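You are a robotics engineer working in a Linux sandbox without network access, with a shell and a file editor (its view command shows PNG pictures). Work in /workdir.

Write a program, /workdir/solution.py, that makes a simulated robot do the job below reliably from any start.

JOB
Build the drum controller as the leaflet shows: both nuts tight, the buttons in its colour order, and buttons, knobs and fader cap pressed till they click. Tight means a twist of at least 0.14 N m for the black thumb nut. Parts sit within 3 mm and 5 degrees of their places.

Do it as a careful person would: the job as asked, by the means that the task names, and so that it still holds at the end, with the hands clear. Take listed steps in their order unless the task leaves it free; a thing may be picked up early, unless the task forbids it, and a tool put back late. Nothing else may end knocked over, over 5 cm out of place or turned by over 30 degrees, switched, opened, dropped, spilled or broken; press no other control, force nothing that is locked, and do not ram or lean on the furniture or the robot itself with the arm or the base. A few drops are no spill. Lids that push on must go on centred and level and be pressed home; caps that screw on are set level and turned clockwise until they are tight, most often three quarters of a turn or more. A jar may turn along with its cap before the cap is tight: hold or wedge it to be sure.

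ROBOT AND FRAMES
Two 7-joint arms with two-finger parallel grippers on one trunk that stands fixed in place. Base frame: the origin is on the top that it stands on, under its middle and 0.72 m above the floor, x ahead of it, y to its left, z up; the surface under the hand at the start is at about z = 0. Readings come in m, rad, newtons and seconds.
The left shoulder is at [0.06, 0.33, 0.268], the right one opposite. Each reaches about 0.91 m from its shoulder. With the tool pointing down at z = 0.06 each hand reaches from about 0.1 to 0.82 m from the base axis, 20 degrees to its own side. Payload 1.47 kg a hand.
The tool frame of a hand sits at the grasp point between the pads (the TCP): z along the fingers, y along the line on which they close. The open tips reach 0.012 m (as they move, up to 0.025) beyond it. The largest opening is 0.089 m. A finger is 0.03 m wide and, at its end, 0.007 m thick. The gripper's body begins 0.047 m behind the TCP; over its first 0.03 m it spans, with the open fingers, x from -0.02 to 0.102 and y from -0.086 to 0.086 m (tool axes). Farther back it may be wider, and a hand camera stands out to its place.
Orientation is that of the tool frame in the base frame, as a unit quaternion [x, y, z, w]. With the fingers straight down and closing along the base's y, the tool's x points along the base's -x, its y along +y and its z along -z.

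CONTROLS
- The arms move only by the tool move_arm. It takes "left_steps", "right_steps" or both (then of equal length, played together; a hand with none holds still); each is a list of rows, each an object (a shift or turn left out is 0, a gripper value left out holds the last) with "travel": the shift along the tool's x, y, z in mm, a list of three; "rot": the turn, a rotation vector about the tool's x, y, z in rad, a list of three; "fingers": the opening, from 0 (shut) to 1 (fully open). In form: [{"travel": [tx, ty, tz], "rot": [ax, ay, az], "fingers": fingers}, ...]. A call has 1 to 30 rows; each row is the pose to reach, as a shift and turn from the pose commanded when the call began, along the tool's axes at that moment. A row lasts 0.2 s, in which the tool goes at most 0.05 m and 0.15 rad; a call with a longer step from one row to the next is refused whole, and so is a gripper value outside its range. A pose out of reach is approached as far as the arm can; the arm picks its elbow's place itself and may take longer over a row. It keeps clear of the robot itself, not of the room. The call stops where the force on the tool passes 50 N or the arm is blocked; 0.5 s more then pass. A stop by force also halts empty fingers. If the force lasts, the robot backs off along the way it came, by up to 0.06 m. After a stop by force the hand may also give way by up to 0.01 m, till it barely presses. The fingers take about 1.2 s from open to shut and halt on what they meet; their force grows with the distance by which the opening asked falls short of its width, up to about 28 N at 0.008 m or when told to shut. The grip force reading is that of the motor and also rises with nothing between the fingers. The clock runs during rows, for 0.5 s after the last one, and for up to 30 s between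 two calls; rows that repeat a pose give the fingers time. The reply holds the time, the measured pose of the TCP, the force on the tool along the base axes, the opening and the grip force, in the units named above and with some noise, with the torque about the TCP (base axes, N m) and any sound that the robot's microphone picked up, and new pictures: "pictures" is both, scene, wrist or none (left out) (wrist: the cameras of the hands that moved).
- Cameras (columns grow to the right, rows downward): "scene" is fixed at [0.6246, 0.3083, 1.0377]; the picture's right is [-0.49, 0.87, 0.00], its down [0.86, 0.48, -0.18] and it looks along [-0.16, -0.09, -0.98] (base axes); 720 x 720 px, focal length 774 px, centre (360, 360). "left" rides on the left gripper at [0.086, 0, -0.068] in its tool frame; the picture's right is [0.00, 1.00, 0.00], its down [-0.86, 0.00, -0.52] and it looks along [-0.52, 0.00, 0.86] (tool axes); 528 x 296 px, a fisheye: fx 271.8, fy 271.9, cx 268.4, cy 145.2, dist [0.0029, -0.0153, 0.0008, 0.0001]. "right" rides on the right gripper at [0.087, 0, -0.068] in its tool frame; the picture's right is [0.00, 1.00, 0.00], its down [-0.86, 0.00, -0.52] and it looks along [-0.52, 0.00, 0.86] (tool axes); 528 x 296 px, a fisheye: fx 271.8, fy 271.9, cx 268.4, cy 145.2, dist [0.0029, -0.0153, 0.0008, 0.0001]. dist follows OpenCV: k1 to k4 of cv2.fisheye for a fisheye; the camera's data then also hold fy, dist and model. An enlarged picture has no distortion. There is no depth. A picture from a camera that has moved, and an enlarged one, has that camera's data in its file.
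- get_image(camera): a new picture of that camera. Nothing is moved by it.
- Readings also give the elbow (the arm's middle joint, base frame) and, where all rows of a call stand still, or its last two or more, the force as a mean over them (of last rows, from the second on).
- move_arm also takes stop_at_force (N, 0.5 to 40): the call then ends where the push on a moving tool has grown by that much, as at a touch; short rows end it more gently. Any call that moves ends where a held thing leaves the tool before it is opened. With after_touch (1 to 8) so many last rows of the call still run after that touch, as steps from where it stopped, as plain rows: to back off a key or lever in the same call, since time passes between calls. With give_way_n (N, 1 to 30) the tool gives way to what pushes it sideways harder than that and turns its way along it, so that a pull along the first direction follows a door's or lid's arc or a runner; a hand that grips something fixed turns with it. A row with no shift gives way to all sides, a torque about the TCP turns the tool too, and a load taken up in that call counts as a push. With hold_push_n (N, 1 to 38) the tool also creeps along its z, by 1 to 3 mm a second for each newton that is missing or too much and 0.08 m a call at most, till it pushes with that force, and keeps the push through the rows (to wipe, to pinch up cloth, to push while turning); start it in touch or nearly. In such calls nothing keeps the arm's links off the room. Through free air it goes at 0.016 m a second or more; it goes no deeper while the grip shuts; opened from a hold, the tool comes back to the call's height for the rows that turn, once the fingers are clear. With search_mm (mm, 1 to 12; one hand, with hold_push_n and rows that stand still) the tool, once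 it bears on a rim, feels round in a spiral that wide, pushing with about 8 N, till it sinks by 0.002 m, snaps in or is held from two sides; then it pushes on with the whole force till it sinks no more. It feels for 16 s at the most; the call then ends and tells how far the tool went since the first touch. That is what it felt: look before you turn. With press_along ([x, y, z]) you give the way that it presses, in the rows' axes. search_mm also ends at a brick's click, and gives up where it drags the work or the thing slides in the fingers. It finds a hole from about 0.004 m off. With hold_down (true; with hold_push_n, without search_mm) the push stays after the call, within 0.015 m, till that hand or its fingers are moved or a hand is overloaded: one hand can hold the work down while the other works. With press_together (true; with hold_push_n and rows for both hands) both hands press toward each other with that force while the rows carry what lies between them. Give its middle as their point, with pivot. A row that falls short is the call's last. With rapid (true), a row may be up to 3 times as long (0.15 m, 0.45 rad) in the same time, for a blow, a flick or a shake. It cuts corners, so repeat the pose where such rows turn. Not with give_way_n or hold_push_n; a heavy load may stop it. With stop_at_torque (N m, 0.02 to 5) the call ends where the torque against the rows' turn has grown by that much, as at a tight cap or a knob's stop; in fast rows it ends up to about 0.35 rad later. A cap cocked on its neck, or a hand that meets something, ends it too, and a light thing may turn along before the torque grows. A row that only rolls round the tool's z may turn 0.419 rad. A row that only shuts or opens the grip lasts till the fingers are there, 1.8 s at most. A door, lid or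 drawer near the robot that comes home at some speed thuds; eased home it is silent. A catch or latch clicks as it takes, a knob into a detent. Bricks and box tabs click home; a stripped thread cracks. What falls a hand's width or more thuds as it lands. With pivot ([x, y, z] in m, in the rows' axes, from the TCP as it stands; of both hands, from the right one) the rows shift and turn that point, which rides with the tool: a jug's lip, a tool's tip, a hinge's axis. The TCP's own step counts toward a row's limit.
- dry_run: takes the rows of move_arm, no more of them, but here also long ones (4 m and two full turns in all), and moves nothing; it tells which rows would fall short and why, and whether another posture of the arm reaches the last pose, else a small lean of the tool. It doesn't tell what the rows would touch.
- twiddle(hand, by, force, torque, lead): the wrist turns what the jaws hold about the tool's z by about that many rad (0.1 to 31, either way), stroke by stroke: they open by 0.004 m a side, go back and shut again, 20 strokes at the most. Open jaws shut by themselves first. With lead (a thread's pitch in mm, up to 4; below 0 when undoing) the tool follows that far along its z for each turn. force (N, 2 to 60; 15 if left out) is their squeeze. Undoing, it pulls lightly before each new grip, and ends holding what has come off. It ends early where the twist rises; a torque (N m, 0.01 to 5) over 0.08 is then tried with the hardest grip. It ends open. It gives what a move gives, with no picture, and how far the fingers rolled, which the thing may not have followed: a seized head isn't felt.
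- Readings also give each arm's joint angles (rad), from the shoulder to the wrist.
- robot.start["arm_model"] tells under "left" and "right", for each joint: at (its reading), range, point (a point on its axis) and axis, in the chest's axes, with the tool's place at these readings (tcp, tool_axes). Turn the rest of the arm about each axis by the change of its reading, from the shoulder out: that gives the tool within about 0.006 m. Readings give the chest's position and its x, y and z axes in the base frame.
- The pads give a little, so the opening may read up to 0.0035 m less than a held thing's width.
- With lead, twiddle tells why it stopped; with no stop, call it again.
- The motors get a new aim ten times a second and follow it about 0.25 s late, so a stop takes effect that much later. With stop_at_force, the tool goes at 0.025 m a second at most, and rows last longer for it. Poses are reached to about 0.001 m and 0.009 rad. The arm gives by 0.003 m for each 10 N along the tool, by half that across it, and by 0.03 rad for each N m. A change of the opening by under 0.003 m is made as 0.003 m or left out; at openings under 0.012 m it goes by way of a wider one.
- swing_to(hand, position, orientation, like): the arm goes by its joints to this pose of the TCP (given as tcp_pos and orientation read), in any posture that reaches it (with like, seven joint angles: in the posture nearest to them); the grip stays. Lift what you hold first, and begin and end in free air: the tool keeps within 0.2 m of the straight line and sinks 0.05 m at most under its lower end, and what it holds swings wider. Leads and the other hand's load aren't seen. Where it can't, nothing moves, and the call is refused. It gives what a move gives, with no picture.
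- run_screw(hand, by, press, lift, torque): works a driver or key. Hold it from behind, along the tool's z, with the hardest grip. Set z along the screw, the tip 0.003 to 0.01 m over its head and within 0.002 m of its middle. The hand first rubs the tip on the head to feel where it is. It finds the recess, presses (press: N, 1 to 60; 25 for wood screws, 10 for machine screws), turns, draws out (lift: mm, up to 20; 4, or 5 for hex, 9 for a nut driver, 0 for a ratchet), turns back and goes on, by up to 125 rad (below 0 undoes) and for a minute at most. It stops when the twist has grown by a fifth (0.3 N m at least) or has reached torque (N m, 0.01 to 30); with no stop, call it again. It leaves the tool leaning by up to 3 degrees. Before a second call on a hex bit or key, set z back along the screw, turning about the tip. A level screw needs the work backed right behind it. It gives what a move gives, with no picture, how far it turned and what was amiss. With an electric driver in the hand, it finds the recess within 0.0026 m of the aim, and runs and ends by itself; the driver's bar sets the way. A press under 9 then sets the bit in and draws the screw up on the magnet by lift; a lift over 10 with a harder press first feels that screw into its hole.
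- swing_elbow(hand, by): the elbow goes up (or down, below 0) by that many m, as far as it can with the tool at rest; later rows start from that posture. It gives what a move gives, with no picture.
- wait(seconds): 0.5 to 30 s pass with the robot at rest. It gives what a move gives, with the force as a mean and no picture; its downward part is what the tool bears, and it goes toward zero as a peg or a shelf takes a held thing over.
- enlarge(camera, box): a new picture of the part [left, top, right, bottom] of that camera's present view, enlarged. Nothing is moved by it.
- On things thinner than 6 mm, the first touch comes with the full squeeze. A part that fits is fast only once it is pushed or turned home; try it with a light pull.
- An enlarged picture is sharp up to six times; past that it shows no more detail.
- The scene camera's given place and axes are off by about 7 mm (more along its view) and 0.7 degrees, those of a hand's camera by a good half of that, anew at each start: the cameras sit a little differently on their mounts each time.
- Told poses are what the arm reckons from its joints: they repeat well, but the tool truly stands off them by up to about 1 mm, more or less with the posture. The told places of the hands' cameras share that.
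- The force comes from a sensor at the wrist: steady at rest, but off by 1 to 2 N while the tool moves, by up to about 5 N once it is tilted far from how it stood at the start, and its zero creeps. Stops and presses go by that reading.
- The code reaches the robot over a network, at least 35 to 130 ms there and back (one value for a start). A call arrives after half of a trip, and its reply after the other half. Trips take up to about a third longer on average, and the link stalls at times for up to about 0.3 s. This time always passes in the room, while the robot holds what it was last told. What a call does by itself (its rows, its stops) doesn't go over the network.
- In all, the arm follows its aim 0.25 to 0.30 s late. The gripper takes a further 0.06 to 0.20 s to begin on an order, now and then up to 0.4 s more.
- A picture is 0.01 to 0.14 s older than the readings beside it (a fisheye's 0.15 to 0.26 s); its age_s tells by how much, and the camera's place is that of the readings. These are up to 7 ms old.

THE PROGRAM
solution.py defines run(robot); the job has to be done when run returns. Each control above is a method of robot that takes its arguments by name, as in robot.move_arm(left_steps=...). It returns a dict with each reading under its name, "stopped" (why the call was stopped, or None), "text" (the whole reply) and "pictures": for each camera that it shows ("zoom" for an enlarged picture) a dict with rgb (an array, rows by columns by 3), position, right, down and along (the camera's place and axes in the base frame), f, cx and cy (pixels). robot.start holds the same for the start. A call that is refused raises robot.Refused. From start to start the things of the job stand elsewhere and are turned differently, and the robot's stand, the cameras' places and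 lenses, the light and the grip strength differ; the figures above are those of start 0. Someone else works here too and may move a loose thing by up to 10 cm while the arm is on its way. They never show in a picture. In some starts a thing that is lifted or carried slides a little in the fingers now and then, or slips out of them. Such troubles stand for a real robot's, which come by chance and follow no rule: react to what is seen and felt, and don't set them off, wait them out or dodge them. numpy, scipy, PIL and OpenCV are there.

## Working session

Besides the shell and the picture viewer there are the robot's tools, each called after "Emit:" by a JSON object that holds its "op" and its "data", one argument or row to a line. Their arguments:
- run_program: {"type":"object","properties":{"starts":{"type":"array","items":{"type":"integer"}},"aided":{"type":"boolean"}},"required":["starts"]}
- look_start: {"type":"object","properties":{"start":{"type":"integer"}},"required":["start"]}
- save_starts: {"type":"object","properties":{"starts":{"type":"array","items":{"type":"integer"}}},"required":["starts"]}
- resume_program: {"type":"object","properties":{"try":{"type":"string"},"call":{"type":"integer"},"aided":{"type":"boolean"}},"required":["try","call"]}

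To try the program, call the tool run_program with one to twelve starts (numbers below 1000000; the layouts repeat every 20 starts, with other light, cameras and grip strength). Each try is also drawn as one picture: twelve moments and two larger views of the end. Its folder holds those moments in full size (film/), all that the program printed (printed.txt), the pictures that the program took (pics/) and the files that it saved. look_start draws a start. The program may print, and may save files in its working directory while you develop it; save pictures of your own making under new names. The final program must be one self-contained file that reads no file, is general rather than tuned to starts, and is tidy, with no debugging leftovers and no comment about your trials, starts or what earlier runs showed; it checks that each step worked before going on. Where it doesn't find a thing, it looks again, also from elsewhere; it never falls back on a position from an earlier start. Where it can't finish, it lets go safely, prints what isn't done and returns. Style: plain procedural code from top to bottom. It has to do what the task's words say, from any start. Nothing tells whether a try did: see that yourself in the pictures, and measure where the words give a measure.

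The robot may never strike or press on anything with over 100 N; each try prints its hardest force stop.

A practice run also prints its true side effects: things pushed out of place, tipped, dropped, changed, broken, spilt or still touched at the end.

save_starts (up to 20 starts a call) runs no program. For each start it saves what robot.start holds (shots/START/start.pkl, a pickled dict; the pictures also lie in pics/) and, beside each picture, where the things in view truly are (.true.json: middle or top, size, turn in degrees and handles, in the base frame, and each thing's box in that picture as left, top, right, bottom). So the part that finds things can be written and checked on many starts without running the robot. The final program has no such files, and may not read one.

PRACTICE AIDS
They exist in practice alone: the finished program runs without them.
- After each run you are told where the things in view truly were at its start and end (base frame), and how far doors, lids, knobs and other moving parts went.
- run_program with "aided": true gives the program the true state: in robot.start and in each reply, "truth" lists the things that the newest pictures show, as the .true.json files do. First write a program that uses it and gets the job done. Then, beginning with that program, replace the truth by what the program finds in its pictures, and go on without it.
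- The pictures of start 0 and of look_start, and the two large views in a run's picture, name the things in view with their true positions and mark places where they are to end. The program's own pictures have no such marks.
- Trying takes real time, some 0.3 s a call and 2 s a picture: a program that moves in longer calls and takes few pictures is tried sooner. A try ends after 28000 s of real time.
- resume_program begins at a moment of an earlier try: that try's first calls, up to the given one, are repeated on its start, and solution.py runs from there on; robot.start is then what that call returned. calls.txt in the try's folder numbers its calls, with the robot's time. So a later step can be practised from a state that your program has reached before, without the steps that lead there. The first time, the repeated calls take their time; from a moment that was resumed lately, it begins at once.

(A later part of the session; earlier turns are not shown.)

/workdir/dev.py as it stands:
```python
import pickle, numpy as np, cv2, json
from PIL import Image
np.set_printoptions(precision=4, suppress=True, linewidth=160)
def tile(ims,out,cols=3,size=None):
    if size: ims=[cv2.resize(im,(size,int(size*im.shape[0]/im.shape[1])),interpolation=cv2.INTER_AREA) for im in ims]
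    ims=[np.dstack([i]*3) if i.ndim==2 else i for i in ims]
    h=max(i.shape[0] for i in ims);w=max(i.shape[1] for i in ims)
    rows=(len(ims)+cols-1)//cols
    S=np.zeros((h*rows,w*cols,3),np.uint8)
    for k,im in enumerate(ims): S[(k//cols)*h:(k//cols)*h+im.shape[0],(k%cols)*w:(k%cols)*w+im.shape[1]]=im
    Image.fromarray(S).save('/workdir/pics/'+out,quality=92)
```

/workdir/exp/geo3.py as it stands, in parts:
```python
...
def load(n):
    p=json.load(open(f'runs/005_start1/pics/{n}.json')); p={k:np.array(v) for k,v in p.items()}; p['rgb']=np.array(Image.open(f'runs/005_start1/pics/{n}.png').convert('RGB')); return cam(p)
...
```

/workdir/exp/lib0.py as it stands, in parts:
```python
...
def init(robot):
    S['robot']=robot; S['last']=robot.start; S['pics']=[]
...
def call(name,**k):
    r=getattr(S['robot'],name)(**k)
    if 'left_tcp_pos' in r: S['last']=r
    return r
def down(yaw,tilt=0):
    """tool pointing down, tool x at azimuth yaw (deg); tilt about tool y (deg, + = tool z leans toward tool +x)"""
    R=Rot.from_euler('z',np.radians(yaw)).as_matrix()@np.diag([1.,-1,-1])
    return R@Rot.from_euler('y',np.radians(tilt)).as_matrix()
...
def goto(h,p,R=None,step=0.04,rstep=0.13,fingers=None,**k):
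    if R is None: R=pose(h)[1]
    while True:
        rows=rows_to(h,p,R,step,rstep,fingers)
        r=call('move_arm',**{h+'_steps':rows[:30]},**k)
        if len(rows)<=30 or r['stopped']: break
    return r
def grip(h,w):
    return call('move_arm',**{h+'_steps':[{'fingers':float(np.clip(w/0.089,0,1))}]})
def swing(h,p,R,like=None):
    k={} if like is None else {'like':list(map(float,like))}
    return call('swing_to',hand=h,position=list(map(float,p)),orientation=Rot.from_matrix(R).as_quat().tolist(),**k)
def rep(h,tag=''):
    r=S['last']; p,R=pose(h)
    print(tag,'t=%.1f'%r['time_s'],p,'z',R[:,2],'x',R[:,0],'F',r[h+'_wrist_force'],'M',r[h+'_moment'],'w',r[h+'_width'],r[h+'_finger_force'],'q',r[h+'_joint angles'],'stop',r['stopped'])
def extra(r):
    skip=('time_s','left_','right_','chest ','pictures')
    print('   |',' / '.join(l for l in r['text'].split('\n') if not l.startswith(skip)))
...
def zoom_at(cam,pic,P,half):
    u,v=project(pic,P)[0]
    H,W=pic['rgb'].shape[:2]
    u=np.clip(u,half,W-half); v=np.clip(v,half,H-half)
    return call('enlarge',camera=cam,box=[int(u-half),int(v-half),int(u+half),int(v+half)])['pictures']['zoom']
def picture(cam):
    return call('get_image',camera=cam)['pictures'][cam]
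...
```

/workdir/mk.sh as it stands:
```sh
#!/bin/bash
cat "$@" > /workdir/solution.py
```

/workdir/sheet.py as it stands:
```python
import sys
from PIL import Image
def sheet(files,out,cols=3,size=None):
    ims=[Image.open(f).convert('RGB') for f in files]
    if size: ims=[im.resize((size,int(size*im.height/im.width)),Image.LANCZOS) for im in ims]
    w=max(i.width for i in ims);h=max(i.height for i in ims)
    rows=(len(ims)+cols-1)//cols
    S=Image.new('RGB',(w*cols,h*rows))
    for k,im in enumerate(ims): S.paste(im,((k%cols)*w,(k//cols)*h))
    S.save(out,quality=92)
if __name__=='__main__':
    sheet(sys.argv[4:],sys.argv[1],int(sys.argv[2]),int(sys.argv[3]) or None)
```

View /workdir/pics/a.jpg

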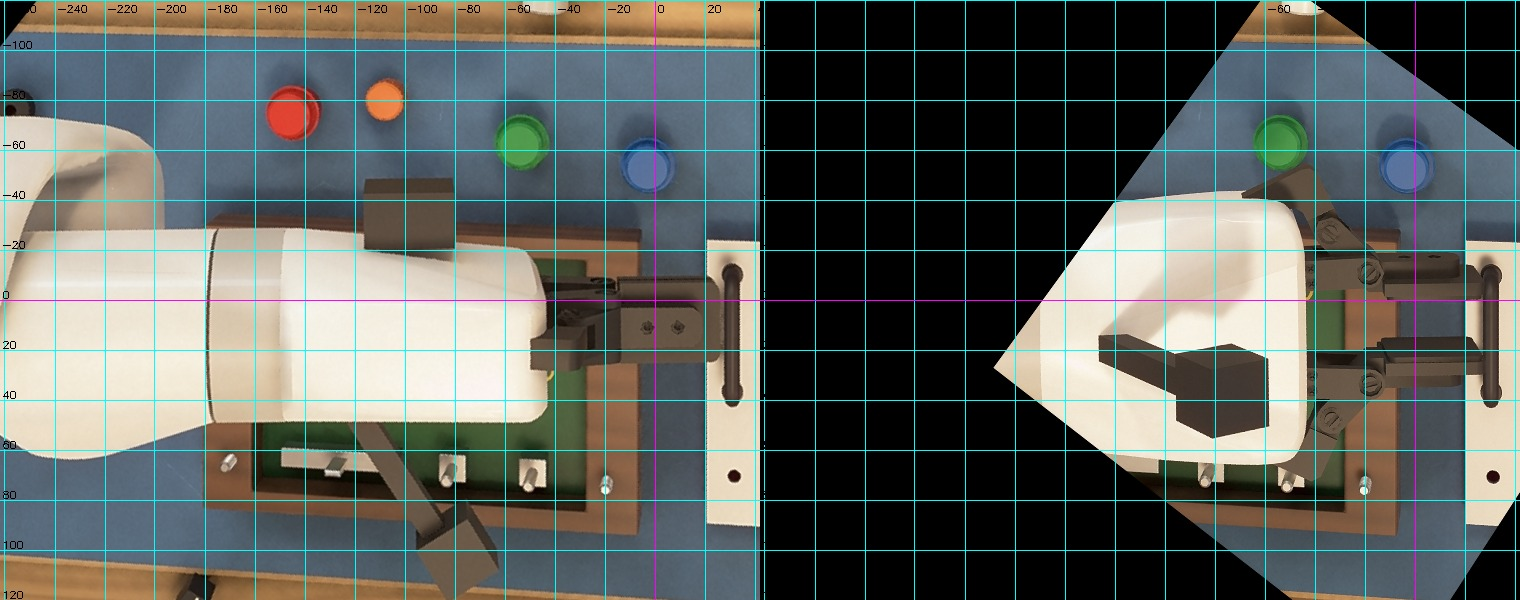

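```bash
cd /workdir
python3 -c "
from dev import *
for s in range(20):
    T=[]
    for c in ('scene','left','right'): T+=json.load(open(f'shots/{s}/pics/000_{c}.true.json'))['things']
    D={t['name']:t for t in T}
    ax=lambda t:(np.array([np.cos(np.radians(t['yaw'])),np.sin(np.radians(t['yaw']))]),np.array([-np.sin(np.radians(t['yaw'])),np.cos(np.radians(t['yaw']))]))
    pl=D['face plate']; X,Y=ax(pl); o=np.array(pl['centre'][:2])+0.218*X-0.023*Y
    L=D['leaflet']; lx,ly=ax(L); c=np.array(L['centre'][:2])
    loc=lambda p:np.array([(p-o)@X,(p-o)@Y]).round(3)
    cap=np.array(D['fader cap']['centre'][:2])
    b=D.get('blue work board')
    print(s,'leaflet foot',loc(c-0.0965*ly-0.21*lx),loc(c-0.0965*ly+0.21*lx),'case',loc(np.array(D['controller case']['centre'][:2])),'cap',loc(cap),'cap-leaf',(-(cap-c)@ly-0.0965).round(3), b and loc(np.array(b['centre'][:2])), sorted(set(D)-{'leaflet','face plate','controller case','fader cap','black thumb nut','orange encoder knob'}-{n for n in D if 'button' in n}))
"
```

```text
0 leaflet foot [-0.079  0.26 ] [0.339 0.216] case [0.044 0.023] cap [0.19  0.129] cap-leaf 0.103 None []
1 leaflet foot [-0.287  0.204] [0.133 0.226] case [0.044 0.026] cap [0.173 0.164] cap-leaf 0.064 None []
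2 leaflet foot [-0.337  0.241] [0.08  0.197] case [0.003 0.04 ] cap [0.138 0.121] cap-leaf 0.07 None []
3 leaflet foot [-0.15  0.18] [0.267 0.231] case [0.044 0.021] cap [0.104 0.125] cap-leaf 0.085 None []
4 leaflet foot [-0.254  0.214] [0.165 0.229] case [0.044 0.024] cap [0.175 0.127] cap-leaf 0.102 None []
5 leaflet foot [-0.199  0.272] [0.208 0.171] case [0.043 0.026] cap [0.102 0.137] cap-leaf 0.059 None []
6 leaflet foot [-0.176  0.172] [0.24 0.23] case [0.044 0.023] cap [0.122 0.135] cap-leaf 0.078 None []
7 leaflet foot [-0.26  0.19] [0.159 0.226] case [0.044 0.022] cap [0.189 0.128] cap-leaf 0.101 None []
8 leaflet foot [-0.132  0.24 ] [0.287 0.211] case [0.044 0.022] cap [0.109 0.125] cap-leaf 0.099 None []
9 leaflet foot [-0.133  0.201] [0.286 0.23 ] case [0.045 0.021] cap [0.26  0.069] cap-leaf 0.159 None []
10 leaflet foot [-0.101  0.259] [0.314 0.193] case [0.044 0.02 ] cap [0.286 0.059] cap-leaf 0.137 None []
11 leaflet foot [-0.199  0.295] [0.212 0.208] case [0.043 0.054] cap [0.165 0.158] cap-leaf 0.058 None []
12 leaflet foot [-0.204  0.241] [0.21  0.168] case [0.044 0.021] cap [0.239 0.075] cap-leaf 0.086 None []
13 leaflet foot [-0.1    0.241] [0.32  0.263] case [0.043 0.025] cap [0.166 0.177] cap-leaf 0.078 None []
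14 leaflet foot [-0.268  0.172] [0.146 0.245] case [0.043 0.022] cap [0.259 0.061] cap-leaf 0.201 None []
15 leaflet foot [-0.112  0.246] [0.305 0.195] case [0.044 0.021] cap [0.306 0.07 ] cap-leaf 0.124 None []
16 leaflet foot [-0.167  0.187] [0.23  0.324] case [0.044 0.023] cap [0.148 0.162] cap-leaf 0.126 None []
17 leaflet foot [-0.209  0.246] [0.205 0.174] case [0.044 0.025] cap [0.197 0.08 ] cap-leaf 0.094 None []
18 leaflet foot [-0.127  0.253] [0.289 0.195] case [0.044 0.022] cap [0.151 0.139] cap-leaf 0.074 None []
19 leaflet foot [-0.15   0.224] [0.269 0.253] case [0.044 0.022] cap [0.187 0.11 ] cap-leaf 0.137 None []
```

```bash
cd /workdir; cat > exp/e3.py <<'E'
def run(robot):
    init(robot)
    T={t['name']:t for t in robot.start['truth']}
    c=np.array(T['controller case']['centre'])
    pl=np.array(T['face plate']['centre']); a=np.radians(T['face plate']['yaw'])
    X=np.array([np.cos(a),np.sin(a),0]);Y=np.array([-np.sin(a),np.cos(a),0])
    goto('right',[0.25,-0.25,0.40])
    swing('left',[0.3,0.17,0.12],down(0),like=[0.6,0,0,2,0,1,0]); rep('left')
    for i in range(4):
        call('wait',seconds=[0.5,1,2,4][i]); rep('left')
    call('move_arm',left_steps=[{'travel':[0.5,0,0]}]); rep('left','+.5x')
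    call('wait',seconds=1); rep('left')
    call('move_arm',left_steps=[{'travel':[0,0.3,0]}]); rep('left','+.3y')
    call('wait',seconds=1); rep('left')
    for w in (0.0,0.024,0.045):
        r=grip('left',w); rep('left')
        goto('left',[0.3,0.17,0.045],down(0))
        r=call('move_arm',left_steps=[{'travel':[0,0,i]} for i in range(1,21)],stop_at_force=3); rep('left','touch');extra(r)
        call('wait',seconds=1); rep('left')
        call('move_arm',left_steps=[{'travel':[0,0,-20]}]); rep('left','up20')
    goto('left',[0.3,0.17,0.15],down(0))
    g=pl+0.098*X-0.003*Y; g[2]=0.025+0.004+0.025
    yaw=np.degrees(np.arctan2(Y[1],Y[0]))
    swing('left',g+[0,0,0.08],down(yaw),like=[0.3,0.3,0,1.6,0,1,-1.3]); rep('left')
    grip('left',0.03)
    r=goto('left',g,down(yaw),stop_at_force=5); rep('left'); extra(r)
    picture('left')
    r=grip('left',0); rep('left'); extra(r)
    call('wait',seconds=1); rep('left')
    r=goto('left',g+[0,0,0.06],down(yaw),step=0.005); rep('left'); extra(r)
    r=call('wait',seconds=2); rep('left')
    p=picture('left'); print([t for t in call('get_image',camera='scene')['truth'] if t['name']=='face plate'])
    sc=picture('scene')
    zoom_at('scene',sc,pl+[0,0,0.05],120)
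    r=call('wait',seconds=10); rep('left')
    print([t for t in call('get_image',camera='scene')['truth'] if t['name']=='face plate'])
E
./mk.sh exp/lib0.py exp/e3.py
```

```text
(no output)
```

Emit:
{"op": "run_program", "data": {
  "starts": [1],
  "aided": true
}}

```text
start 1: the program ran to its end; ended at 73 s after 40 calls; force stops 0; side effects: pad plate is still touched; picture: runs/007_start1/film.png
truly, at the start (base frame, m): controller case middle [0.465, 0.163, 0.035], turned 179.0 degrees; face plate middle [0.727, 0.161, 0.038], turned 179.0 degrees; black thumb nut middle [0.235, 0.294, 0.016], turned 99.0 degrees; black thumb nut middle [0.244, 0.178, 0.016], turned -133.0 degrees; red drum button middle [0.396, 0.297, 0.024], turned 179.0 degrees; red drum button middle [0.738, 0.272, 0.024], turned 113.0 degrees; yellow drum button middle [0.181, 0.329, 0.024], turned -144.0 degrees; white drum button middle [0.531, 0.367, 0.014], turned -173.0 degrees; blue drum button middle [0.585, 0.273, 0.024], turned 66.0 degrees; green drum button middle [0.111, 0.169, 0.015], turned 58.0 degrees; green drum button middle [0.519, 0.284, 0.024], turned 74.0 degrees; white drum button middle [0.756, 0.327, 0.024], turned 163.0 degrees; orange encoder knob middle [0.188, 0.251, 0.018], turned -104.0 degrees; orange encoder knob middle [0.445, 0.303, 0.018], turned 1.0 degrees; fader cap middle [0.334, 0.027, 0.011], turned -34.0 degrees; leaflet middle [0.586, -0.125, 0.133], turned -178.0 degrees
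truly, at the end (base frame, m): controller case middle [0.465, 0.163, 0.035], turned 179.0 degrees; face plate middle [0.729, 0.16, 0.097], turned 179.0 degrees; black thumb nut middle [0.235, 0.294, 0.016], turned 99.0 degrees; black thumb nut middle [0.244, 0.178, 0.016], turned -133.0 degrees; red drum button middle [0.396, 0.297, 0.024], turned 179.0 degrees; red drum button middle [0.738, 0.272, 0.024], turned 113.0 degrees; yellow drum button middle [0.181, 0.329, 0.024], turned -144.0 degrees; white drum button middle [0.531, 0.367, 0.014], turned -173.0 degrees; blue drum button middle [0.585, 0.273, 0.024], turned 66.0 degrees; green drum button middle [0.111, 0.169, 0.015], turned 58.0 degrees; green drum button middle [0.519, 0.284, 0.024], turned 74.0 degrees; white drum button middle [0.756, 0.327, 0.024], turned 163.0 degrees; orange encoder knob middle [0.188, 0.251, 0.018], turned -104.0 degrees; orange encoder knob middle [0.445, 0.303, 0.018], turned 1.0 degrees; fader cap middle [0.334, 0.027, 0.011], turned -35.0 degrees; blue work board middle [0.51, 0.188, 0.012], turned 179.0 degrees
 [3.491, -2.269] / stopped in row 15 (left hand): the force on the tool changed by as much as was asked; the commanded pose now lies on the row's line, as far along as the tool got
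 t=43.6 [0.3001 0.1699 0.0328] z [ 0.004  0.    -1.   ] x [1.    0.    0.004] F [-0.8, -0.2, 0.6] M [0.0, -0.1, 0.0] w 0.045 0.0 q [-0.267, -0.234, 0.972, 2.878, 0.463, 0.436, 0.267] stop None
up20 t=44.4 [0.2993 0.1705 0.0525] z [-0.     0.002 -1.   ] x [1.    0.002 0.   ] F [-0.8, 0.3, -0.2] M [-0.04, -0.11, -0.01] w 0.045 0.0 q [-0.199, -0.344, 0.904, 2.866, 0.522, 0.557, 0.222] stop None
 t=48.2 [0.6296 0.166  0.1337] z [-0.0014 -0.0014 -1.    ] x [-0.017  -0.9999  0.0014] F [-0.5, -0.1, 0.3] M [0.01, -0.07, 0.0] w 0.045 0.0 q [0.269, 0.501, 0.014, 1.639, -0.005, 1.002, -1.304] stop None
 t=53.1 [0.6287 0.1653 0.0546] z [-0.0014 -0.0014 -1.    ] x [-0.017  -0.9999  0.0014] F [-0.1, -0.4, 0.5] M [0.06, -0.01, 0.0] w 0.0301 0.0 q [0.264, 0.616, 0.021, 1.7, -0.014, 0.826, -1.297] stop None
   | left joints allow a turn about the tool's z of: [2.269, -4.887]
 t=54.6 [0.6287 0.1655 0.0539] z [ 0.0029  0.0056 -1.    ] x [-0.0141 -0.9999 -0.0057] F [-0.8, 0.0, 0.1] M [0.08, -0.04, 0.06] w 0.0081 28.0 q [0.271, 0.616, 0.016, 1.703, -0.021, 0.822, -1.288] stop None
   | left joints allow a turn about the tool's z of: [2.269, -4.887]
 t=56.2 [0.6287 0.1655 0.0539] z [ 0.0029  0.0056 -1.    ] x [-0.0141 -0.9999 -0.0057] F [-0.9, 0.2, -0.1] M [0.05, -0.04, 0.05] w 0.0081 27.6 q [0.271, 0.616, 0.016, 1.703, -0.021, 0.822, -1.288] stop None
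 t=59.4 [0.6291 0.166  0.1148] z [-0.0001 -0.0085 -1.    ] x [-0.0255 -0.9996  0.0085] F [-0.6, -0.3, -2.7] M [0.07, 0.18, 0.0] w 0.0081 27.9 q [0.251, 0.52, 0.031, 1.665, -0.01, 0.955, -1.311] stop None
   | left joints allow a turn about the tool's z of: [2.269, -4.887]
 t=61.9 [0.629  0.1659 0.1143] z [-0.0001 -0.0085 -1.    ] x [-0.0255 -0.9996  0.0085] F [-0.4, -0.1, -2.3] M [0.03, 0.19, 0.0] w 0.0081 27.7 q [0.251, 0.522, 0.031, 1.665, -0.01, 0.953, -1.311] stop None
[{'name': 'face plate', 'centre': [0.729, 0.16, 0.098], 'size': [0.226, 0.146, 0.03], 'yaw': 179.0, 'tilt': 1, 'foot_top_z': [0.08, 0.115]}]
 t=72.8 [0.629  0.1659 0.1143] z [-0.0001 -0.0085 -1.    ] x [-0.0255 -0.9996  0.0085] F [-0.2, 0.1, -2.4] M [0.01, 0.22, -0.01] w 0.0081 27.0 q [0.251, 0.522, 0.031, 1.665, -0.01, 0.953, -1.311] stop None
[{'name': 'face plate', 'centre': [0.729, 0.16, 0.097], 'size': [0.226, 0.146, 0.03], 'yaw': 179.0, 'tilt': 1, 'foot_top_z': [0.08, 0.115]}]
```

```bash
cd /workdir; head -22 runs/007_start1/printed.txt | sed 's/ q \[.*\] stop/ stop/' | cut -c1-330; python3 sheet.py pics/a.jpg 3 0 $(ls runs/007_start1/pics/*_left.png | tail -2) $(ls runs/007_start1/pics/*zoom.png)
```

```text
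 t=5.8 [0.2995 0.1704 0.1194] z [ 0.002  0.004 -1.   ] x [ 1.    -0.002  0.002] F [-0.2, -0.2, -0.3] M [0.04, -0.03, 0.01] w 0.0887 0.0 stop None
 t=6.9 [0.2998 0.1704 0.1196] z [ 0.     0.002 -1.   ] x [1. 0. 0.] F [-0.3, -0.2, -0.2] M [0.04, -0.05, 0.0] w 0.0887 0.1 stop None
 t=8.4 [0.2998 0.1704 0.1196] z [ 0.     0.002 -1.   ] x [1. 0. 0.] F [-0.2, -0.2, -0.1] M [0.03, -0.03, 0.0] w 0.0887 0.1 stop None
 t=11.0 [0.2998 0.1704 0.1196] z [ 0.     0.002 -1.   ] x [1. 0. 0.] F [0.0, -0.1, -0.1] M [0.02, 0.0, 0.0] w 0.0887 0.0 stop None
 t=15.6 [0.2998 0.1704 0.1196] z [ 0.     0.002 -1.   ] x [1. 0. 0.] F [-0.3, -0.2, -0.2] M [0.03, -0.04, 0.0] w 0.0887 0.0 stop None
+.5x t=16.4 [0.2998 0.1704 0.1196] z [ 0.     0.002 -1.   ] x [1. 0. 0.] F [-0.3, -0.1, 0.0] M [0.02, -0.05, 0.0] w 0.0887 0.1 stop None
 t=17.9 [0.2998 0.1704 0.1196] z [ 0.     0.002 -1.   ] x [1. 0. 0.] F [-0.1, -0.1, -0.3] M [0.02, -0.01, 0.01] w 0.0887 0.0 stop None
+.3y t=18.7 [0.301  0.1698 0.1197] z [ 0.     0.002 -1.   ] x [1. 0. 0.] F [-0.4, -0.6, -0.2] M [0.1, -0.05, 0.0] w 0.0887 0.0 stop None
 t=20.3 [0.301  0.1698 0.1197] z [ 0.     0.002 -1.   ] x [1. 0. 0.] F [-0.4, -0.5, -0.2] M [0.07, -0.06, 0.0] w 0.0887 0.0 stop None
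 t=22.3 [0.301  0.1699 0.1196] z [ 0.     0.002 -1.   ] x [1. 0. 0.] F [-0.2, -0.5, -0.2] M [0.07, -0.03, 0.0] w 0.0 21.6 stop None
touch t=26.7 [0.2994 0.1694 0.0336] z [ 0.     0.002 -1.   ] x [1. 0. 0.] F [-0.3, -0.2, 0.7] M [0.04, -0.07, 0.0] w 0.0 22.1 stop stopped in row 14 (left hand): the force on the tool changed by as much as was asked; the commanded pose now lies on the row's line, as far along as the tool got
   | left joints allow a turn about the tool's z of: [3.491, -2.094] / stopped in row 14 (left hand): the force on the tool changed by as much as was asked; the commanded pose now lies on the row's line, as far along as the tool got
 t=28.2 [0.2993 0.1694 0.0336] z [ 0.     0.002 -1.   ] x [1. 0. 0.] F [-0.5, 0.0, 0.5] M [0.0, -0.06, 0.0] w 0.0 22.2 stop None
up20 t=29.0 [0.2993 0.1697 0.0537] z [ 0.002  0.002 -1.   ] x [ 1.    -0.     0.002] F [-0.2, -0.2, -0.2] M [0.04, -0.04, -0.01] w 0.0 22.0 stop None
 t=30.2 [0.2994 0.1697 0.0537] z [ 0.002  0.002 -1.   ] x [ 1.    -0.     0.002] F [-0.2, -0.4, -0.3] M [0.05, -0.03, 0.0] w 0.0239 0.1 stop None
touch t=34.0 [0.3    0.1694 0.0346] z [-0.004 -0.006 -1.   ] x [ 1.    -0.    -0.004] F [-0.8, -0.7, 1.0] M [0.1, -0.07, 0.0] w 0.0239 0.1 stop stopped in row 12 (left hand): the force on the tool changed by as much as was asked; the commanded pose now lies on the row's line, as far along as the tool got
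   | left joints allow a turn about the tool's z of: [3.491, -2.269] / stopped in row 12 (left hand): the force on the tool changed by as much as was asked; the commanded pose now lies on the row's line, as far along as the tool got
 t=35.5 [0.3002 0.1694 0.0346] z [-0.004 -0.006 -1.   ] x [ 1.    -0.    -0.004] F [-0.4, -0.2, 0.3] M [0.06, -0.09, 0.0] w 0.0239 0.1 stop None
up20 t=36.3 [0.3006 0.1701 0.0542] z [-0.002 -0.006 -1.   ] x [ 1.    -0.    -0.002] F [-0.1, 0.7, -0.1] M [-0.09, -0.02, -0.01] w 0.0239 0.0 stop None
 t=37.5 [0.3004 0.17   0.0542] z [-0.002 -0.006 -1.   ] x [ 1.    -0.    -0.002] F [-0.5, 0.2, 0.2] M [-0.04, -0.07, 0.0] w 0.045 0.0 stop None
touch t=41.9 [0.3001 0.1698 0.0328] z [ 0.004  0.    -1.   ] x [1.    0.    0.004] F [-1.1, -0.1, 1.0] M [0.02, -0.12, -0.01] w 0.045 0.0 stop stopped in row 15 (left hand): the force on the tool changed by as much as was asked; the commanded pose now lies on the row's line, as far along as the tool got
   | left joints allow a turn about the tool's z of: [3.491, -2.269] / stopped in row 15 (left hand): the force on the tool changed by as much as was asked; the commanded pose now lies on the row's line, as far along as the tool got
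```

View /workdir/pics/a.jpg

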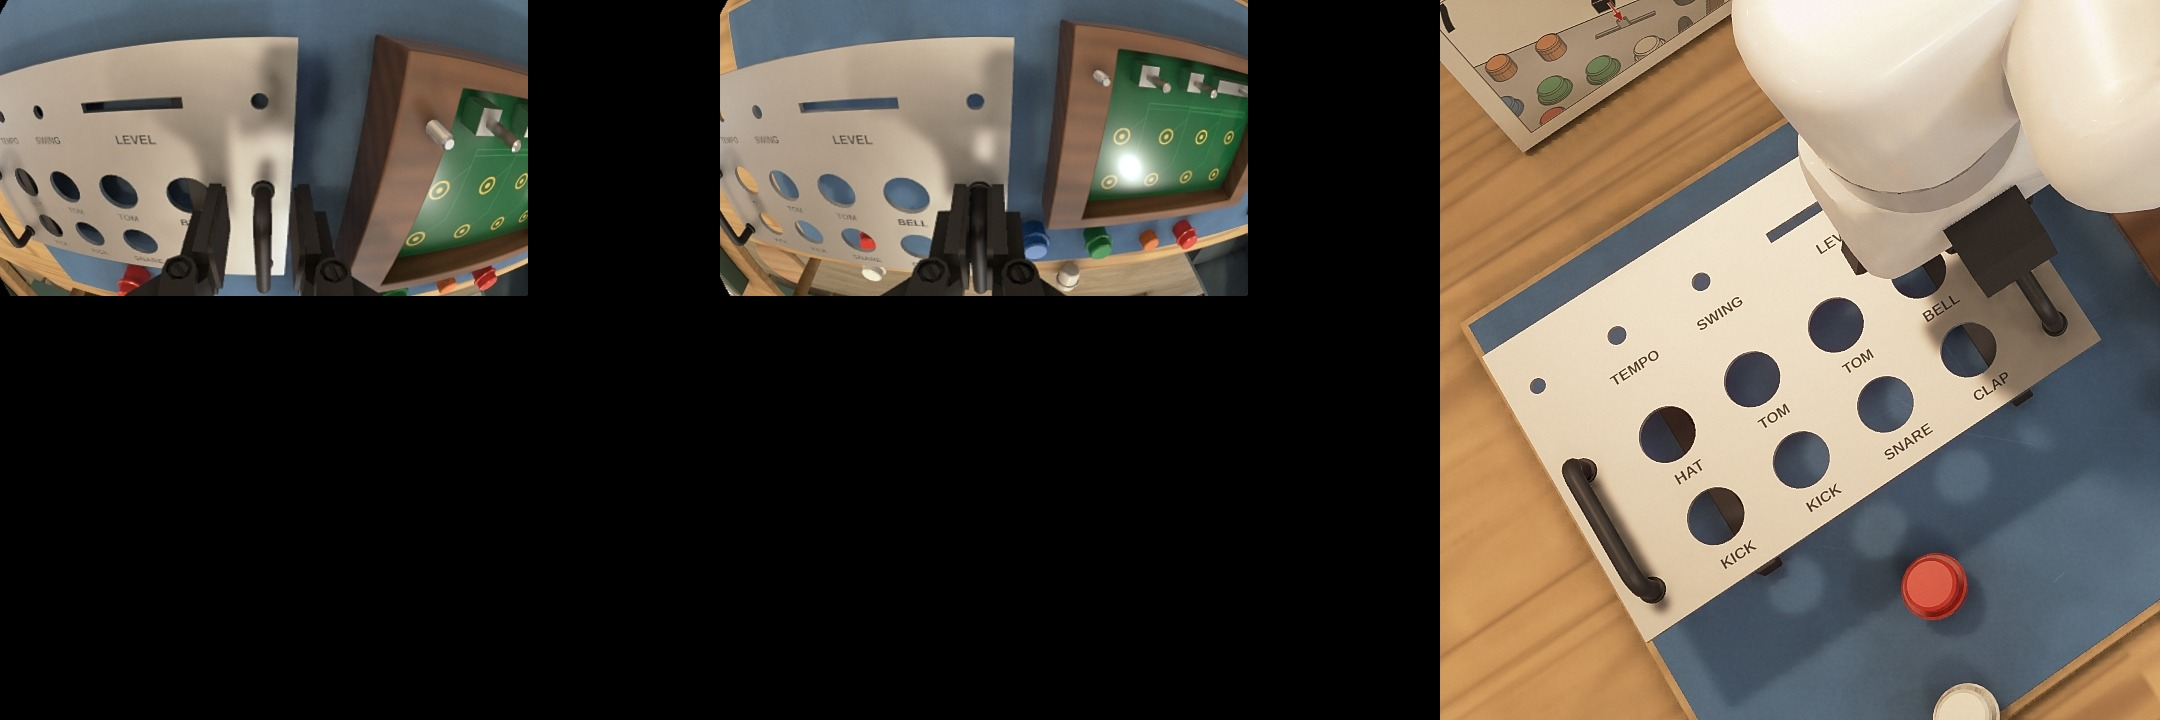

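```bash
cd /workdir
cat > src/10_head.py <<'E'
"""Builds the drum controller: face plate, thumb nuts, buttons, knobs and fader cap.

Lengths are in metres and angles in radians. A pose is a 4 x 4 matrix. The frame of the case
and of the face plate has x along the long side and y toward the knobs. The frame of a small
part has its origin in the middle of its foot and z toward its top. The left hand does the work.
"""
from types import SimpleNamespace

import cv2
import numpy as np
from scipy import ndimage
from scipy.optimize import least_squares
from scipy.spatial.transform import Rotation

MM = 0.001
DEG = np.pi / 180
UP = np.array([0.0, 0.0, 1.0])

# The work board, the case and the face plate.
BOARD_HALF = (0.35, 0.15)
BOARD_TOP = 0.0092
CASE_HALF = (0.115, 0.075)
CASE_TOP = 0.0452
CIRCUIT_TOP = 0.0255
PLATE_HALF = (0.113, 0.073)
PLATE_THICK = 0.002
PLATE_TOP = CASE_TOP + PLATE_THICK
RAIL_TOP = 0.0232
BUTTON_HOLES = np.array([(x, y) for y in (-2, -44) for x in (-63, -21, 21, 63)]) * MM
STUDS = np.array([(-99, 48), (99, 48)]) * MM
SHAFTS = np.array([(-60, 48), (-18, 48)]) * MM
LEVER = np.array([42, 48]) * MM

# The hand.
FULL_OPENING = 0.089


class Trouble(Exception):
    """A step did not work; the message tells what was amiss."""


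E
cat > src/20_geometry.py <<'E'
# ---------------------------------------------------------------- geometry

def pose_of(position=(0, 0, 0), axes=np.eye(3)):
    pose = np.eye(4)
    pose[:3, :3] = axes
    pose[:3, 3] = position
    return pose


def turn(x=0.0, y=0.0, z=0.0):
    """The pose that turns by this rotation vector."""
    return pose_of(axes=cv2.Rodrigues(np.array([x, y, z], float))[0])


def shift(x=0.0, y=0.0, z=0.0):
    return pose_of((x, y, z))


def level_pose(x, y, z, yaw):
    return shift(x, y, z) @ turn(z=yaw)


def yaw_of(pose):
    return np.arctan2(pose[1, 0], pose[0, 0])


def inverse(pose):
    return np.linalg.inv(pose)


def placed(pose, points):
    """Points of a frame, in the frame in which its pose is given."""
    return np.asarray(points) @ pose[:3, :3].T + pose[:3, 3]


def at_height(points, z):
    points = np.asarray(points, float)
    return np.concatenate([points, np.full(points.shape[:-1] + (1,), z)], -1)


def length(vectors):
    return np.linalg.norm(vectors, axis=-1)


def unit(vectors):
    return vectors / np.maximum(length(vectors), 1e-12)[..., None]


def rotation_vector(axes):
    return Rotation.from_matrix(axes).as_rotvec()


def angles(count):
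    return np.arange(count) * 2 * np.pi / count


def circle(count):
    return np.stack([np.cos(angles(count)), np.sin(angles(count))], 1)


def hand_down(yaw, lean=0.0):
    """A hand that points down with its camera toward yaw, its fingers leaning that way."""
    return turn(z=yaw) @ turn(x=np.pi) @ turn(y=lean)


E
cat > src/30_arm.py <<'E'
# ---------------------------------------------------------------- arm model and obstacles

def read_arm(start, hand):
    model = start["arm_model"][hand]
    chest = pose_of(start["chest position"], np.transpose(start["chest axes"]))
    axis = unit(np.array(model["axis"]) @ chest[:3, :3].T)
    cross = np.array([np.cross(np.eye(3), a) for a in axis])
    tool = Rotation.from_matrix(np.transpose(model["tool_axes"])).as_matrix()
    return SimpleNamespace(at=np.array(model["at"]), limits=np.array(model["range"]), axis=axis,
                           cross=cross, point=placed(chest, model["point"]),
                           tool=chest @ pose_of(model["tcp"], tool))


def forward(arm, joints):
    """For rows of joint angles: the tool poses, and the axes and points of the joints."""
    link = np.tile(np.eye(4), (len(joints), 1, 1))
    axes, points = [], []
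    for i in range(7):
        axes.append(link[:, :3, :3] @ arm.axis[i])
        points.append(link[:, :3, :3] @ arm.point[i] + link[:, :3, 3])
        angle = (joints[:, i] - arm.at[i])[:, None, None]
        step = np.tile(np.eye(4), (len(joints), 1, 1))
        step[:, :3, :3] += (np.sin(angle) * arm.cross[i]
                            + (1 - np.cos(angle)) * (arm.cross[i] @ arm.cross[i]))
        step[:, :3, 3] = arm.point[i] - step[:, :3, :3] @ arm.point[i]
        link = link @ step
    return link @ arm.tool, np.stack(axes, 1), np.stack(points, 1)


def solve_joints(arm, tools, seeds, rounds=40):
    """Joint angles near the seeds that reach the tool poses, and which of them do."""
    joints = seeds.copy()
    low, high = arm.limits[:, 0] + 0.1, arm.limits[:, 1] - 0.1
    for i in range(rounds):
        reached, axes, points = forward(arm, joints)
        twist = rotation_vector(tools[:, :3, :3] @ reached[:, :3, :3].transpose(0, 2, 1))
        error = np.hstack([tools[:, :3, 3] - reached[:, :3, 3], 0.25 * twist])
        jacobian = np.concatenate([np.cross(axes, reached[:, None, :3, 3] - points),
                                   0.25 * axes], 2)
        square = jacobian.transpose(0, 2, 1) @ jacobian + 1e-4 * np.eye(6)
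        upright = -0.2 * joints * [0, 0, 1, 0, 0.3, 0, 0] * (i < rounds - 10)
        wanted = error - np.einsum("nij,ni->nj", jacobian, upright)
        step = upright + (jacobian @ np.linalg.solve(square, wanted[..., None]))[..., 0]
        joints += step / np.maximum(1, np.abs(step).max(1, keepdims=True) / 0.4)
        joints[:, :6] = np.clip(joints[:, :6], low[:6], high[:6])
        joints[:, 6] = (joints[:, 6] + np.pi) % (2 * np.pi) - np.pi
    return joints, (length(error) < 0.5 * MM) & (np.abs(joints[:, 6]) < high[6] - 0.1)


def fingertip(width):
    """How far the fingertips reach beyond the TCP at this opening."""
    return np.sqrt(0.055 ** 2 - (width / 2 - 0.009) ** 2) - 0.030


def finger_points(width):
    points = []
    for back in (0, 0.003, 0.007, 0.012, 0.019, 0.028, 0.04):
        for x in np.linspace(-0.015, 0.015, 9 if back < 0.01 else 5):
            for y in (width / 2, width / 2 + 0.007 + 0.15 * back):
                points += [(x, side * y, fingertip(width) - back) for side in (-1, 1)]
    return np.array(points)


def hand_balls(width):
    """Balls (x, y, z, radius) in the tool frame that cover the hand behind its fingers."""
    balls = [(0.097, 0, -0.078, 0.021), (0.07, 0, -0.10, 0.012),
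             (0, 0, -0.15, 0.042), (0, 0, -0.19, 0.046)]
    for side in (-1, 1):
        balls += [(0, side * (width / 2 + 0.019), fingertip(width) - 0.05, 0.014),
                  (0, side * (width / 2 + 0.032), -0.048, 0.016)]
        balls += [(-0.05, side * 0.012, z, 0.009) for z in (-0.086, -0.111)]
    balls += [(x, y, z, 0.02) for x in (-0.014, 0.016) for y in (-0.034, 0, 0.034)
              for z in (-0.066, -0.105)]
    return np.array(balls)


def arm_balls(arm, joints):
    """Middles and radii of balls that cover the elbow, the forearm and the wrist."""
    tools, axes, points = forward(arm, joints)
    elbow, wrist = points[:, 3], points[:, 5]
    forearm = axes[:, 4] * np.sign(np.sum(axes[:, 4] * (elbow - wrist), 1))[:, None]
    middles = [elbow, wrist + 0.29 * forearm, wrist + 0.2 * forearm, wrist + 0.1 * forearm, wrist,
               tools[:, :3, 3] - 0.245 * tools[:, :3, 2]]
    return np.stack(middles, 1), np.array([0.09, 0.07, 0.06, 0.075, 0.075, 0.055])


def box(pose, low, high):
    low, high = np.array(low), np.array(high)
    return inverse(pose @ shift(*(low + high) / 2)), (high - low) / 2, False


def cylinder(pose, radius, low, high):
    half = np.array([radius, (high - low) / 2])
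    return inverse(pose @ shift(z=(low + high) / 2)), half, True


def clearance(solids, points):
    """The distance from each point to the nearest solid, below zero inside one."""
    nearest = np.full(points.shape[:-1], np.inf)
    for to_solid, half, is_round in solids:
        local = np.abs(placed(to_solid, points))
        if is_round:
            local = np.stack([np.hypot(local[..., 0], local[..., 1]), local[..., 2]], -1)
        outside = local - half
        nearest = np.minimum(nearest, length(np.maximum(outside, 0))
                             + np.minimum(outside.max(-1), 0))
    return nearest


def solids_near(solids, point, radius):
    return [solid for solid in solids if clearance([solid], np.array([point]))[0] < radius]


def carried(tools, points):
    return points @ tools[:, :3, :3].transpose(0, 2, 1) + tools[:, None, :3, 3]


def finger_room(solids, tools, width):
    return clearance(solids, carried(tools, finger_points(width))).min(1)


def hand_room(solids, tools, width):
    balls = hand_balls(width)
    return (clearance(solids, carried(tools, balls[:, :3])) - balls[:, 3]).min(1)


def arm_room(job, solids, joints):
    middles, radii = arm_balls(job.arm, joints)
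    return (clearance(solids, middles) - radii).min(1)


def postures(job, tools, solids):
    """The best posture for each tool pose, and its cost, infinite where there is none."""
    wrist = tools[:, :3, 3] - 0.245 * tools[:, :3, 2] - job.arm.point[0]
    best, costs = np.zeros((len(tools), 7)), np.full(len(tools), np.inf)
    for forearm_roll in (0.0, 1.2, -1.2):
        seeds = np.tile([0, 0.2, 0, 1.9, forearm_roll, 0.9, 0], (len(tools), 1))
        seeds[:, 0] = np.arctan2(wrist[:, 1], wrist[:, 0]) * job.arm.axis[0, 2]
        joints, reached = solve_joints(job.arm, tools, seeds)
        size = np.abs(joints)
        cost = (0.5 * size[:, 2] ** 2 + 0.25 * size[:, 4] ** 2 + 0.04 * size[:, 6] ** 2
                + 4 * np.maximum(size[:, 6] - 2.4, 0) + 4 * np.maximum(0.9 - joints[:, 3], 0)
                + 4 * np.maximum(joints[:, 3] - 2.85, 0) + np.maximum(size[:, 0] - 1.4, 0))
        cost[~reached | (joints[:, 3] < 0.55) | (arm_room(job, solids, joints) < 0.005)] = np.inf
        best[cost < costs] = joints[cost < costs]
        costs = np.minimum(cost, costs)
    return best, costs


E
cat > src/35_world.py <<'E'
def room_solids(job):
    """The table, the space behind the robot, the robot's trunk and the arm's own column."""
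    column = shift(*job.arm.point[0, :2])
    return [box(np.eye(4), (-2, -2, -1), (2, 2, 0)),
            box(np.eye(4), (-2, -2, 0), (-0.2, 2, 2)),
            cylinder(np.eye(4), 0.07, 0, 1),
            cylinder(column, 0.065, 0, 0.02),
            cylinder(column, 0.052, 0, 0.16),
            cylinder(column, 0.075, 0.16, 0.34)]


E
python3 - <<'E'
import sys; sys.path.insert(0,'/workdir')
from dev import *
import time
for f in ('10_head','20_geometry','30_arm','35_world'): exec(open(f'/workdir/src/{f}.py').read())
s=pickle.load(open('/workdir/shots/1/start.pkl','rb'))
job=SimpleNamespace(arm=read_arm(s,'left'))
for n in (0,3,7):
    t=pickle.load(open(f'/workdir/shots/{n}/start.pkl','rb'))
    T,_,_=forward(job.arm,np.array([t['left_joint angles']])); print(T[0,:3,3],t['left_tcp_pos'],T[0,:3,2])
sol=room_solids(job)
for P in ([0.124,0.245],[0.168,0.351],[0.166,0.401],[0.111,0.169],[0.2,0.3],[0.25,0.3],[0.7,0.3],[0.75,0.3],[0.78,0.3],[0.82,0.3],[0.868,0.26]):
    C=[(y,l) for y in angles(24) for l in np.radians([0,15,-15,30,-30,45])]
    tools=np.array([shift(*P,0.025)@hand_down(y,l)@shift(z=-0.025) for y,l in C])
    t0=time.time(); q,c=postures(job,tools,sol); c[hand_room(sol,tools,0.04)<0.003]=np.inf
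    out=[]
    for l in np.radians([0,15,-15,30,-30,45]):
        m=np.array([x[1]==l for x in C]); out.append((int(np.isfinite(c[m]).sum()),round(float(c[m].min()),1)))
    print(P,out,round(time.time()-t0,2),q[np.argmin(c)].round(1))
E
```

```text
[0.4319 0.379  0.2713] [0.4317, 0.3788, 0.271] [-0.      0.0009 -1.    ]
[0.2112 0.7008 0.336 ] [0.2109, 0.7009, 0.3355] [ 0.0015  0.0004 -1.    ]
[0.4451 0.4797 0.2583] [0.4451, 0.4798, 0.2579] [-0.0005 -0.0017 -1.    ]
[0.124, 0.245] [(0, inf), (0, inf), (0, inf), (0, inf), (0, inf), (0, inf)] 0.13 [0. 0. 0. 0. 0. 0. 0.]
[0.168, 0.351] [(0, inf), (0, inf), (0, inf), (0, inf), (0, inf), (0, inf)] 0.14 [0. 0. 0. 0. 0. 0. 0.]
[0.166, 0.401] [(0, inf), (0, inf), (0, inf), (0, inf), (4, 0.3), (0, inf)] 0.14 [-0.6 -0.3 -0.   2.9 -0.   1.  -0. ]
[0.111, 0.169] [(0, inf), (0, inf), (0, inf), (1, 2.2), (5, 0.0), (2, 2.5)] 0.13 [ 1.3 -0.1  0.   2.8 -0.   1.  -0. ]
[0.2, 0.3] [(1, 2.4), (0, inf), (0, inf), (1, 2.6), (7, 0.1), (0, inf)] 0.14 [ 0.2 -0.2 -0.   2.9 -0.   1.  -0. ]
[0.25, 0.3] [(0, inf), (0, inf), (2, 0.4), (4, 1.7), (10, 0.0), (4, 2.2)] 0.13 [ 0.2 -0.1  0.   2.7 -0.   1.  -0. ]
[0.7, 0.3] [(22, 0.0), (21, 0.0), (23, 0.0), (16, 0.0), (16, 0.1), (14, 0.0)] 0.13 [ 0.   0.8 -0.   1.4  0.   0.9  0. ]
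[0.75, 0.3] [(22, 0.0), (15, 0.0), (14, 0.1), (13, 0.0), (13, 0.1), (12, 0.0)] 0.14 [ 0.   1.  -0.   1.   0.   1.1  0. ]
[0.78, 0.3] [(22, 1.2), (12, 0.0), (11, 0.1), (11, 0.0), (10, 0.2), (11, 0.0)] 0.21 [ 0.   0.9 -0.   1.4 -0.   0.7  0.1]
[0.82, 0.3] [(0, inf), (7, 0.0), (6, 0.4), (9, 0.0), (8, 0.2), (9, 0.0)] 0.14 [ 0.   1.1 -0.   1.  -0.   0.8  0. ]
[0.868, 0.26] [(0, inf), (0, inf), (0, inf), (6, 0.0), (5, 0.3), (7, 0.0)] 0.14 [ 0.1  1.1 -0.   1.1 -0.1  0.4  0.2]
```

```bash
cd /workdir; cat > devlib.py <<'E'
import glob,time
from dev import *
for f in sorted(glob.glob('/workdir/src/*.py')): exec(compile(open(f).read(),f,'exec'))
E
python3 - <<'E'
from devlib import *
s=pickle.load(open('/workdir/shots/1/start.pkl','rb'))
job=SimpleNamespace(arm=read_arm(s,'left'))
sol=room_solids(job)
for P in ([0.124,0.245],[0.168,0.351]):
  az=np.arctan2(P[1]-0.33,P[0]-0.06)
  for y,l in ((0,-30),(0,-40),(180,45),(150,45),(150,55)):
    tools=np.array([shift(*P,0.025)@hand_down(az+y*DEG,l*DEG)@shift(z=-0.025)])
    seeds=np.array([[-az,0.2,0,1.9,0,0.9,0]])
    q,ok=solve_joints(job.arm,tools,seeds)
    m,r=arm_balls(job.arm,q); b=hand_balls(0.04)
    print(y,l,q.round(2),ok,(clearance(sol,m)-r).round(3),hand_room(sol,tools,0.04))
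E
```

```text
0 -30 [[ 0.93 -0.37  0.    3.01 -0.    1.03 -0.  ]] [ True] [[ 0.13   0.142  0.073 -0.005  0.027  0.112]] [0.0374]
0 -40 [[ 0.93 -0.12  0.    2.86 -0.    1.11 -0.  ]] [ True] [[0.135 0.134 0.083 0.038 0.073 0.127]] [0.0206]
180 45 [[ 0.93 -0.01 -0.01  2.78 -0.    1.16 -3.14]] [False] [[0.132 0.122 0.092 0.061 0.095 0.131]] [0.0148]
150 45 [[ 1.23 -0.04  0.02  2.82 -0.16  1.14  3.06]] [False] [[0.133 0.089 0.077 0.042 0.027 0.032]] [0.0142]
150 55 [[ 1.26  0.17  0.01  2.67 -0.16  1.25  3.09]] [False] [[0.09  0.048 0.045 0.018 0.012 0.028]] [0.0362]
0 -30 [[-0.19 -0.36  0.    2.99  0.    1.03  0.  ]] [ True] [[ 0.118  0.142  0.074 -0.002  0.03   0.115]] [0.0409]
0 -40 [[-0.19 -0.11  0.    2.84  0.    1.11  0.  ]] [ True] [[0.135 0.141 0.085 0.042 0.077 0.154]] [0.0206]
180 45 [[-0.18 -0.   -0.01  2.77 -0.    1.16 -3.14]] [False] [[0.131 0.142 0.094 0.064 0.099 0.161]] [0.0184]
150 45 [[ 0.11 -0.03  0.02  2.8  -0.16  1.15  3.06]] [False] [[0.133 0.14  0.089 0.055 0.089 0.161]] [0.0179]
150 55 [[ 0.14  0.18  0.01  2.66 -0.16  1.26  3.09]] [False] [[0.119 0.145 0.113 0.1   0.129 0.125]] [0.0387]
```

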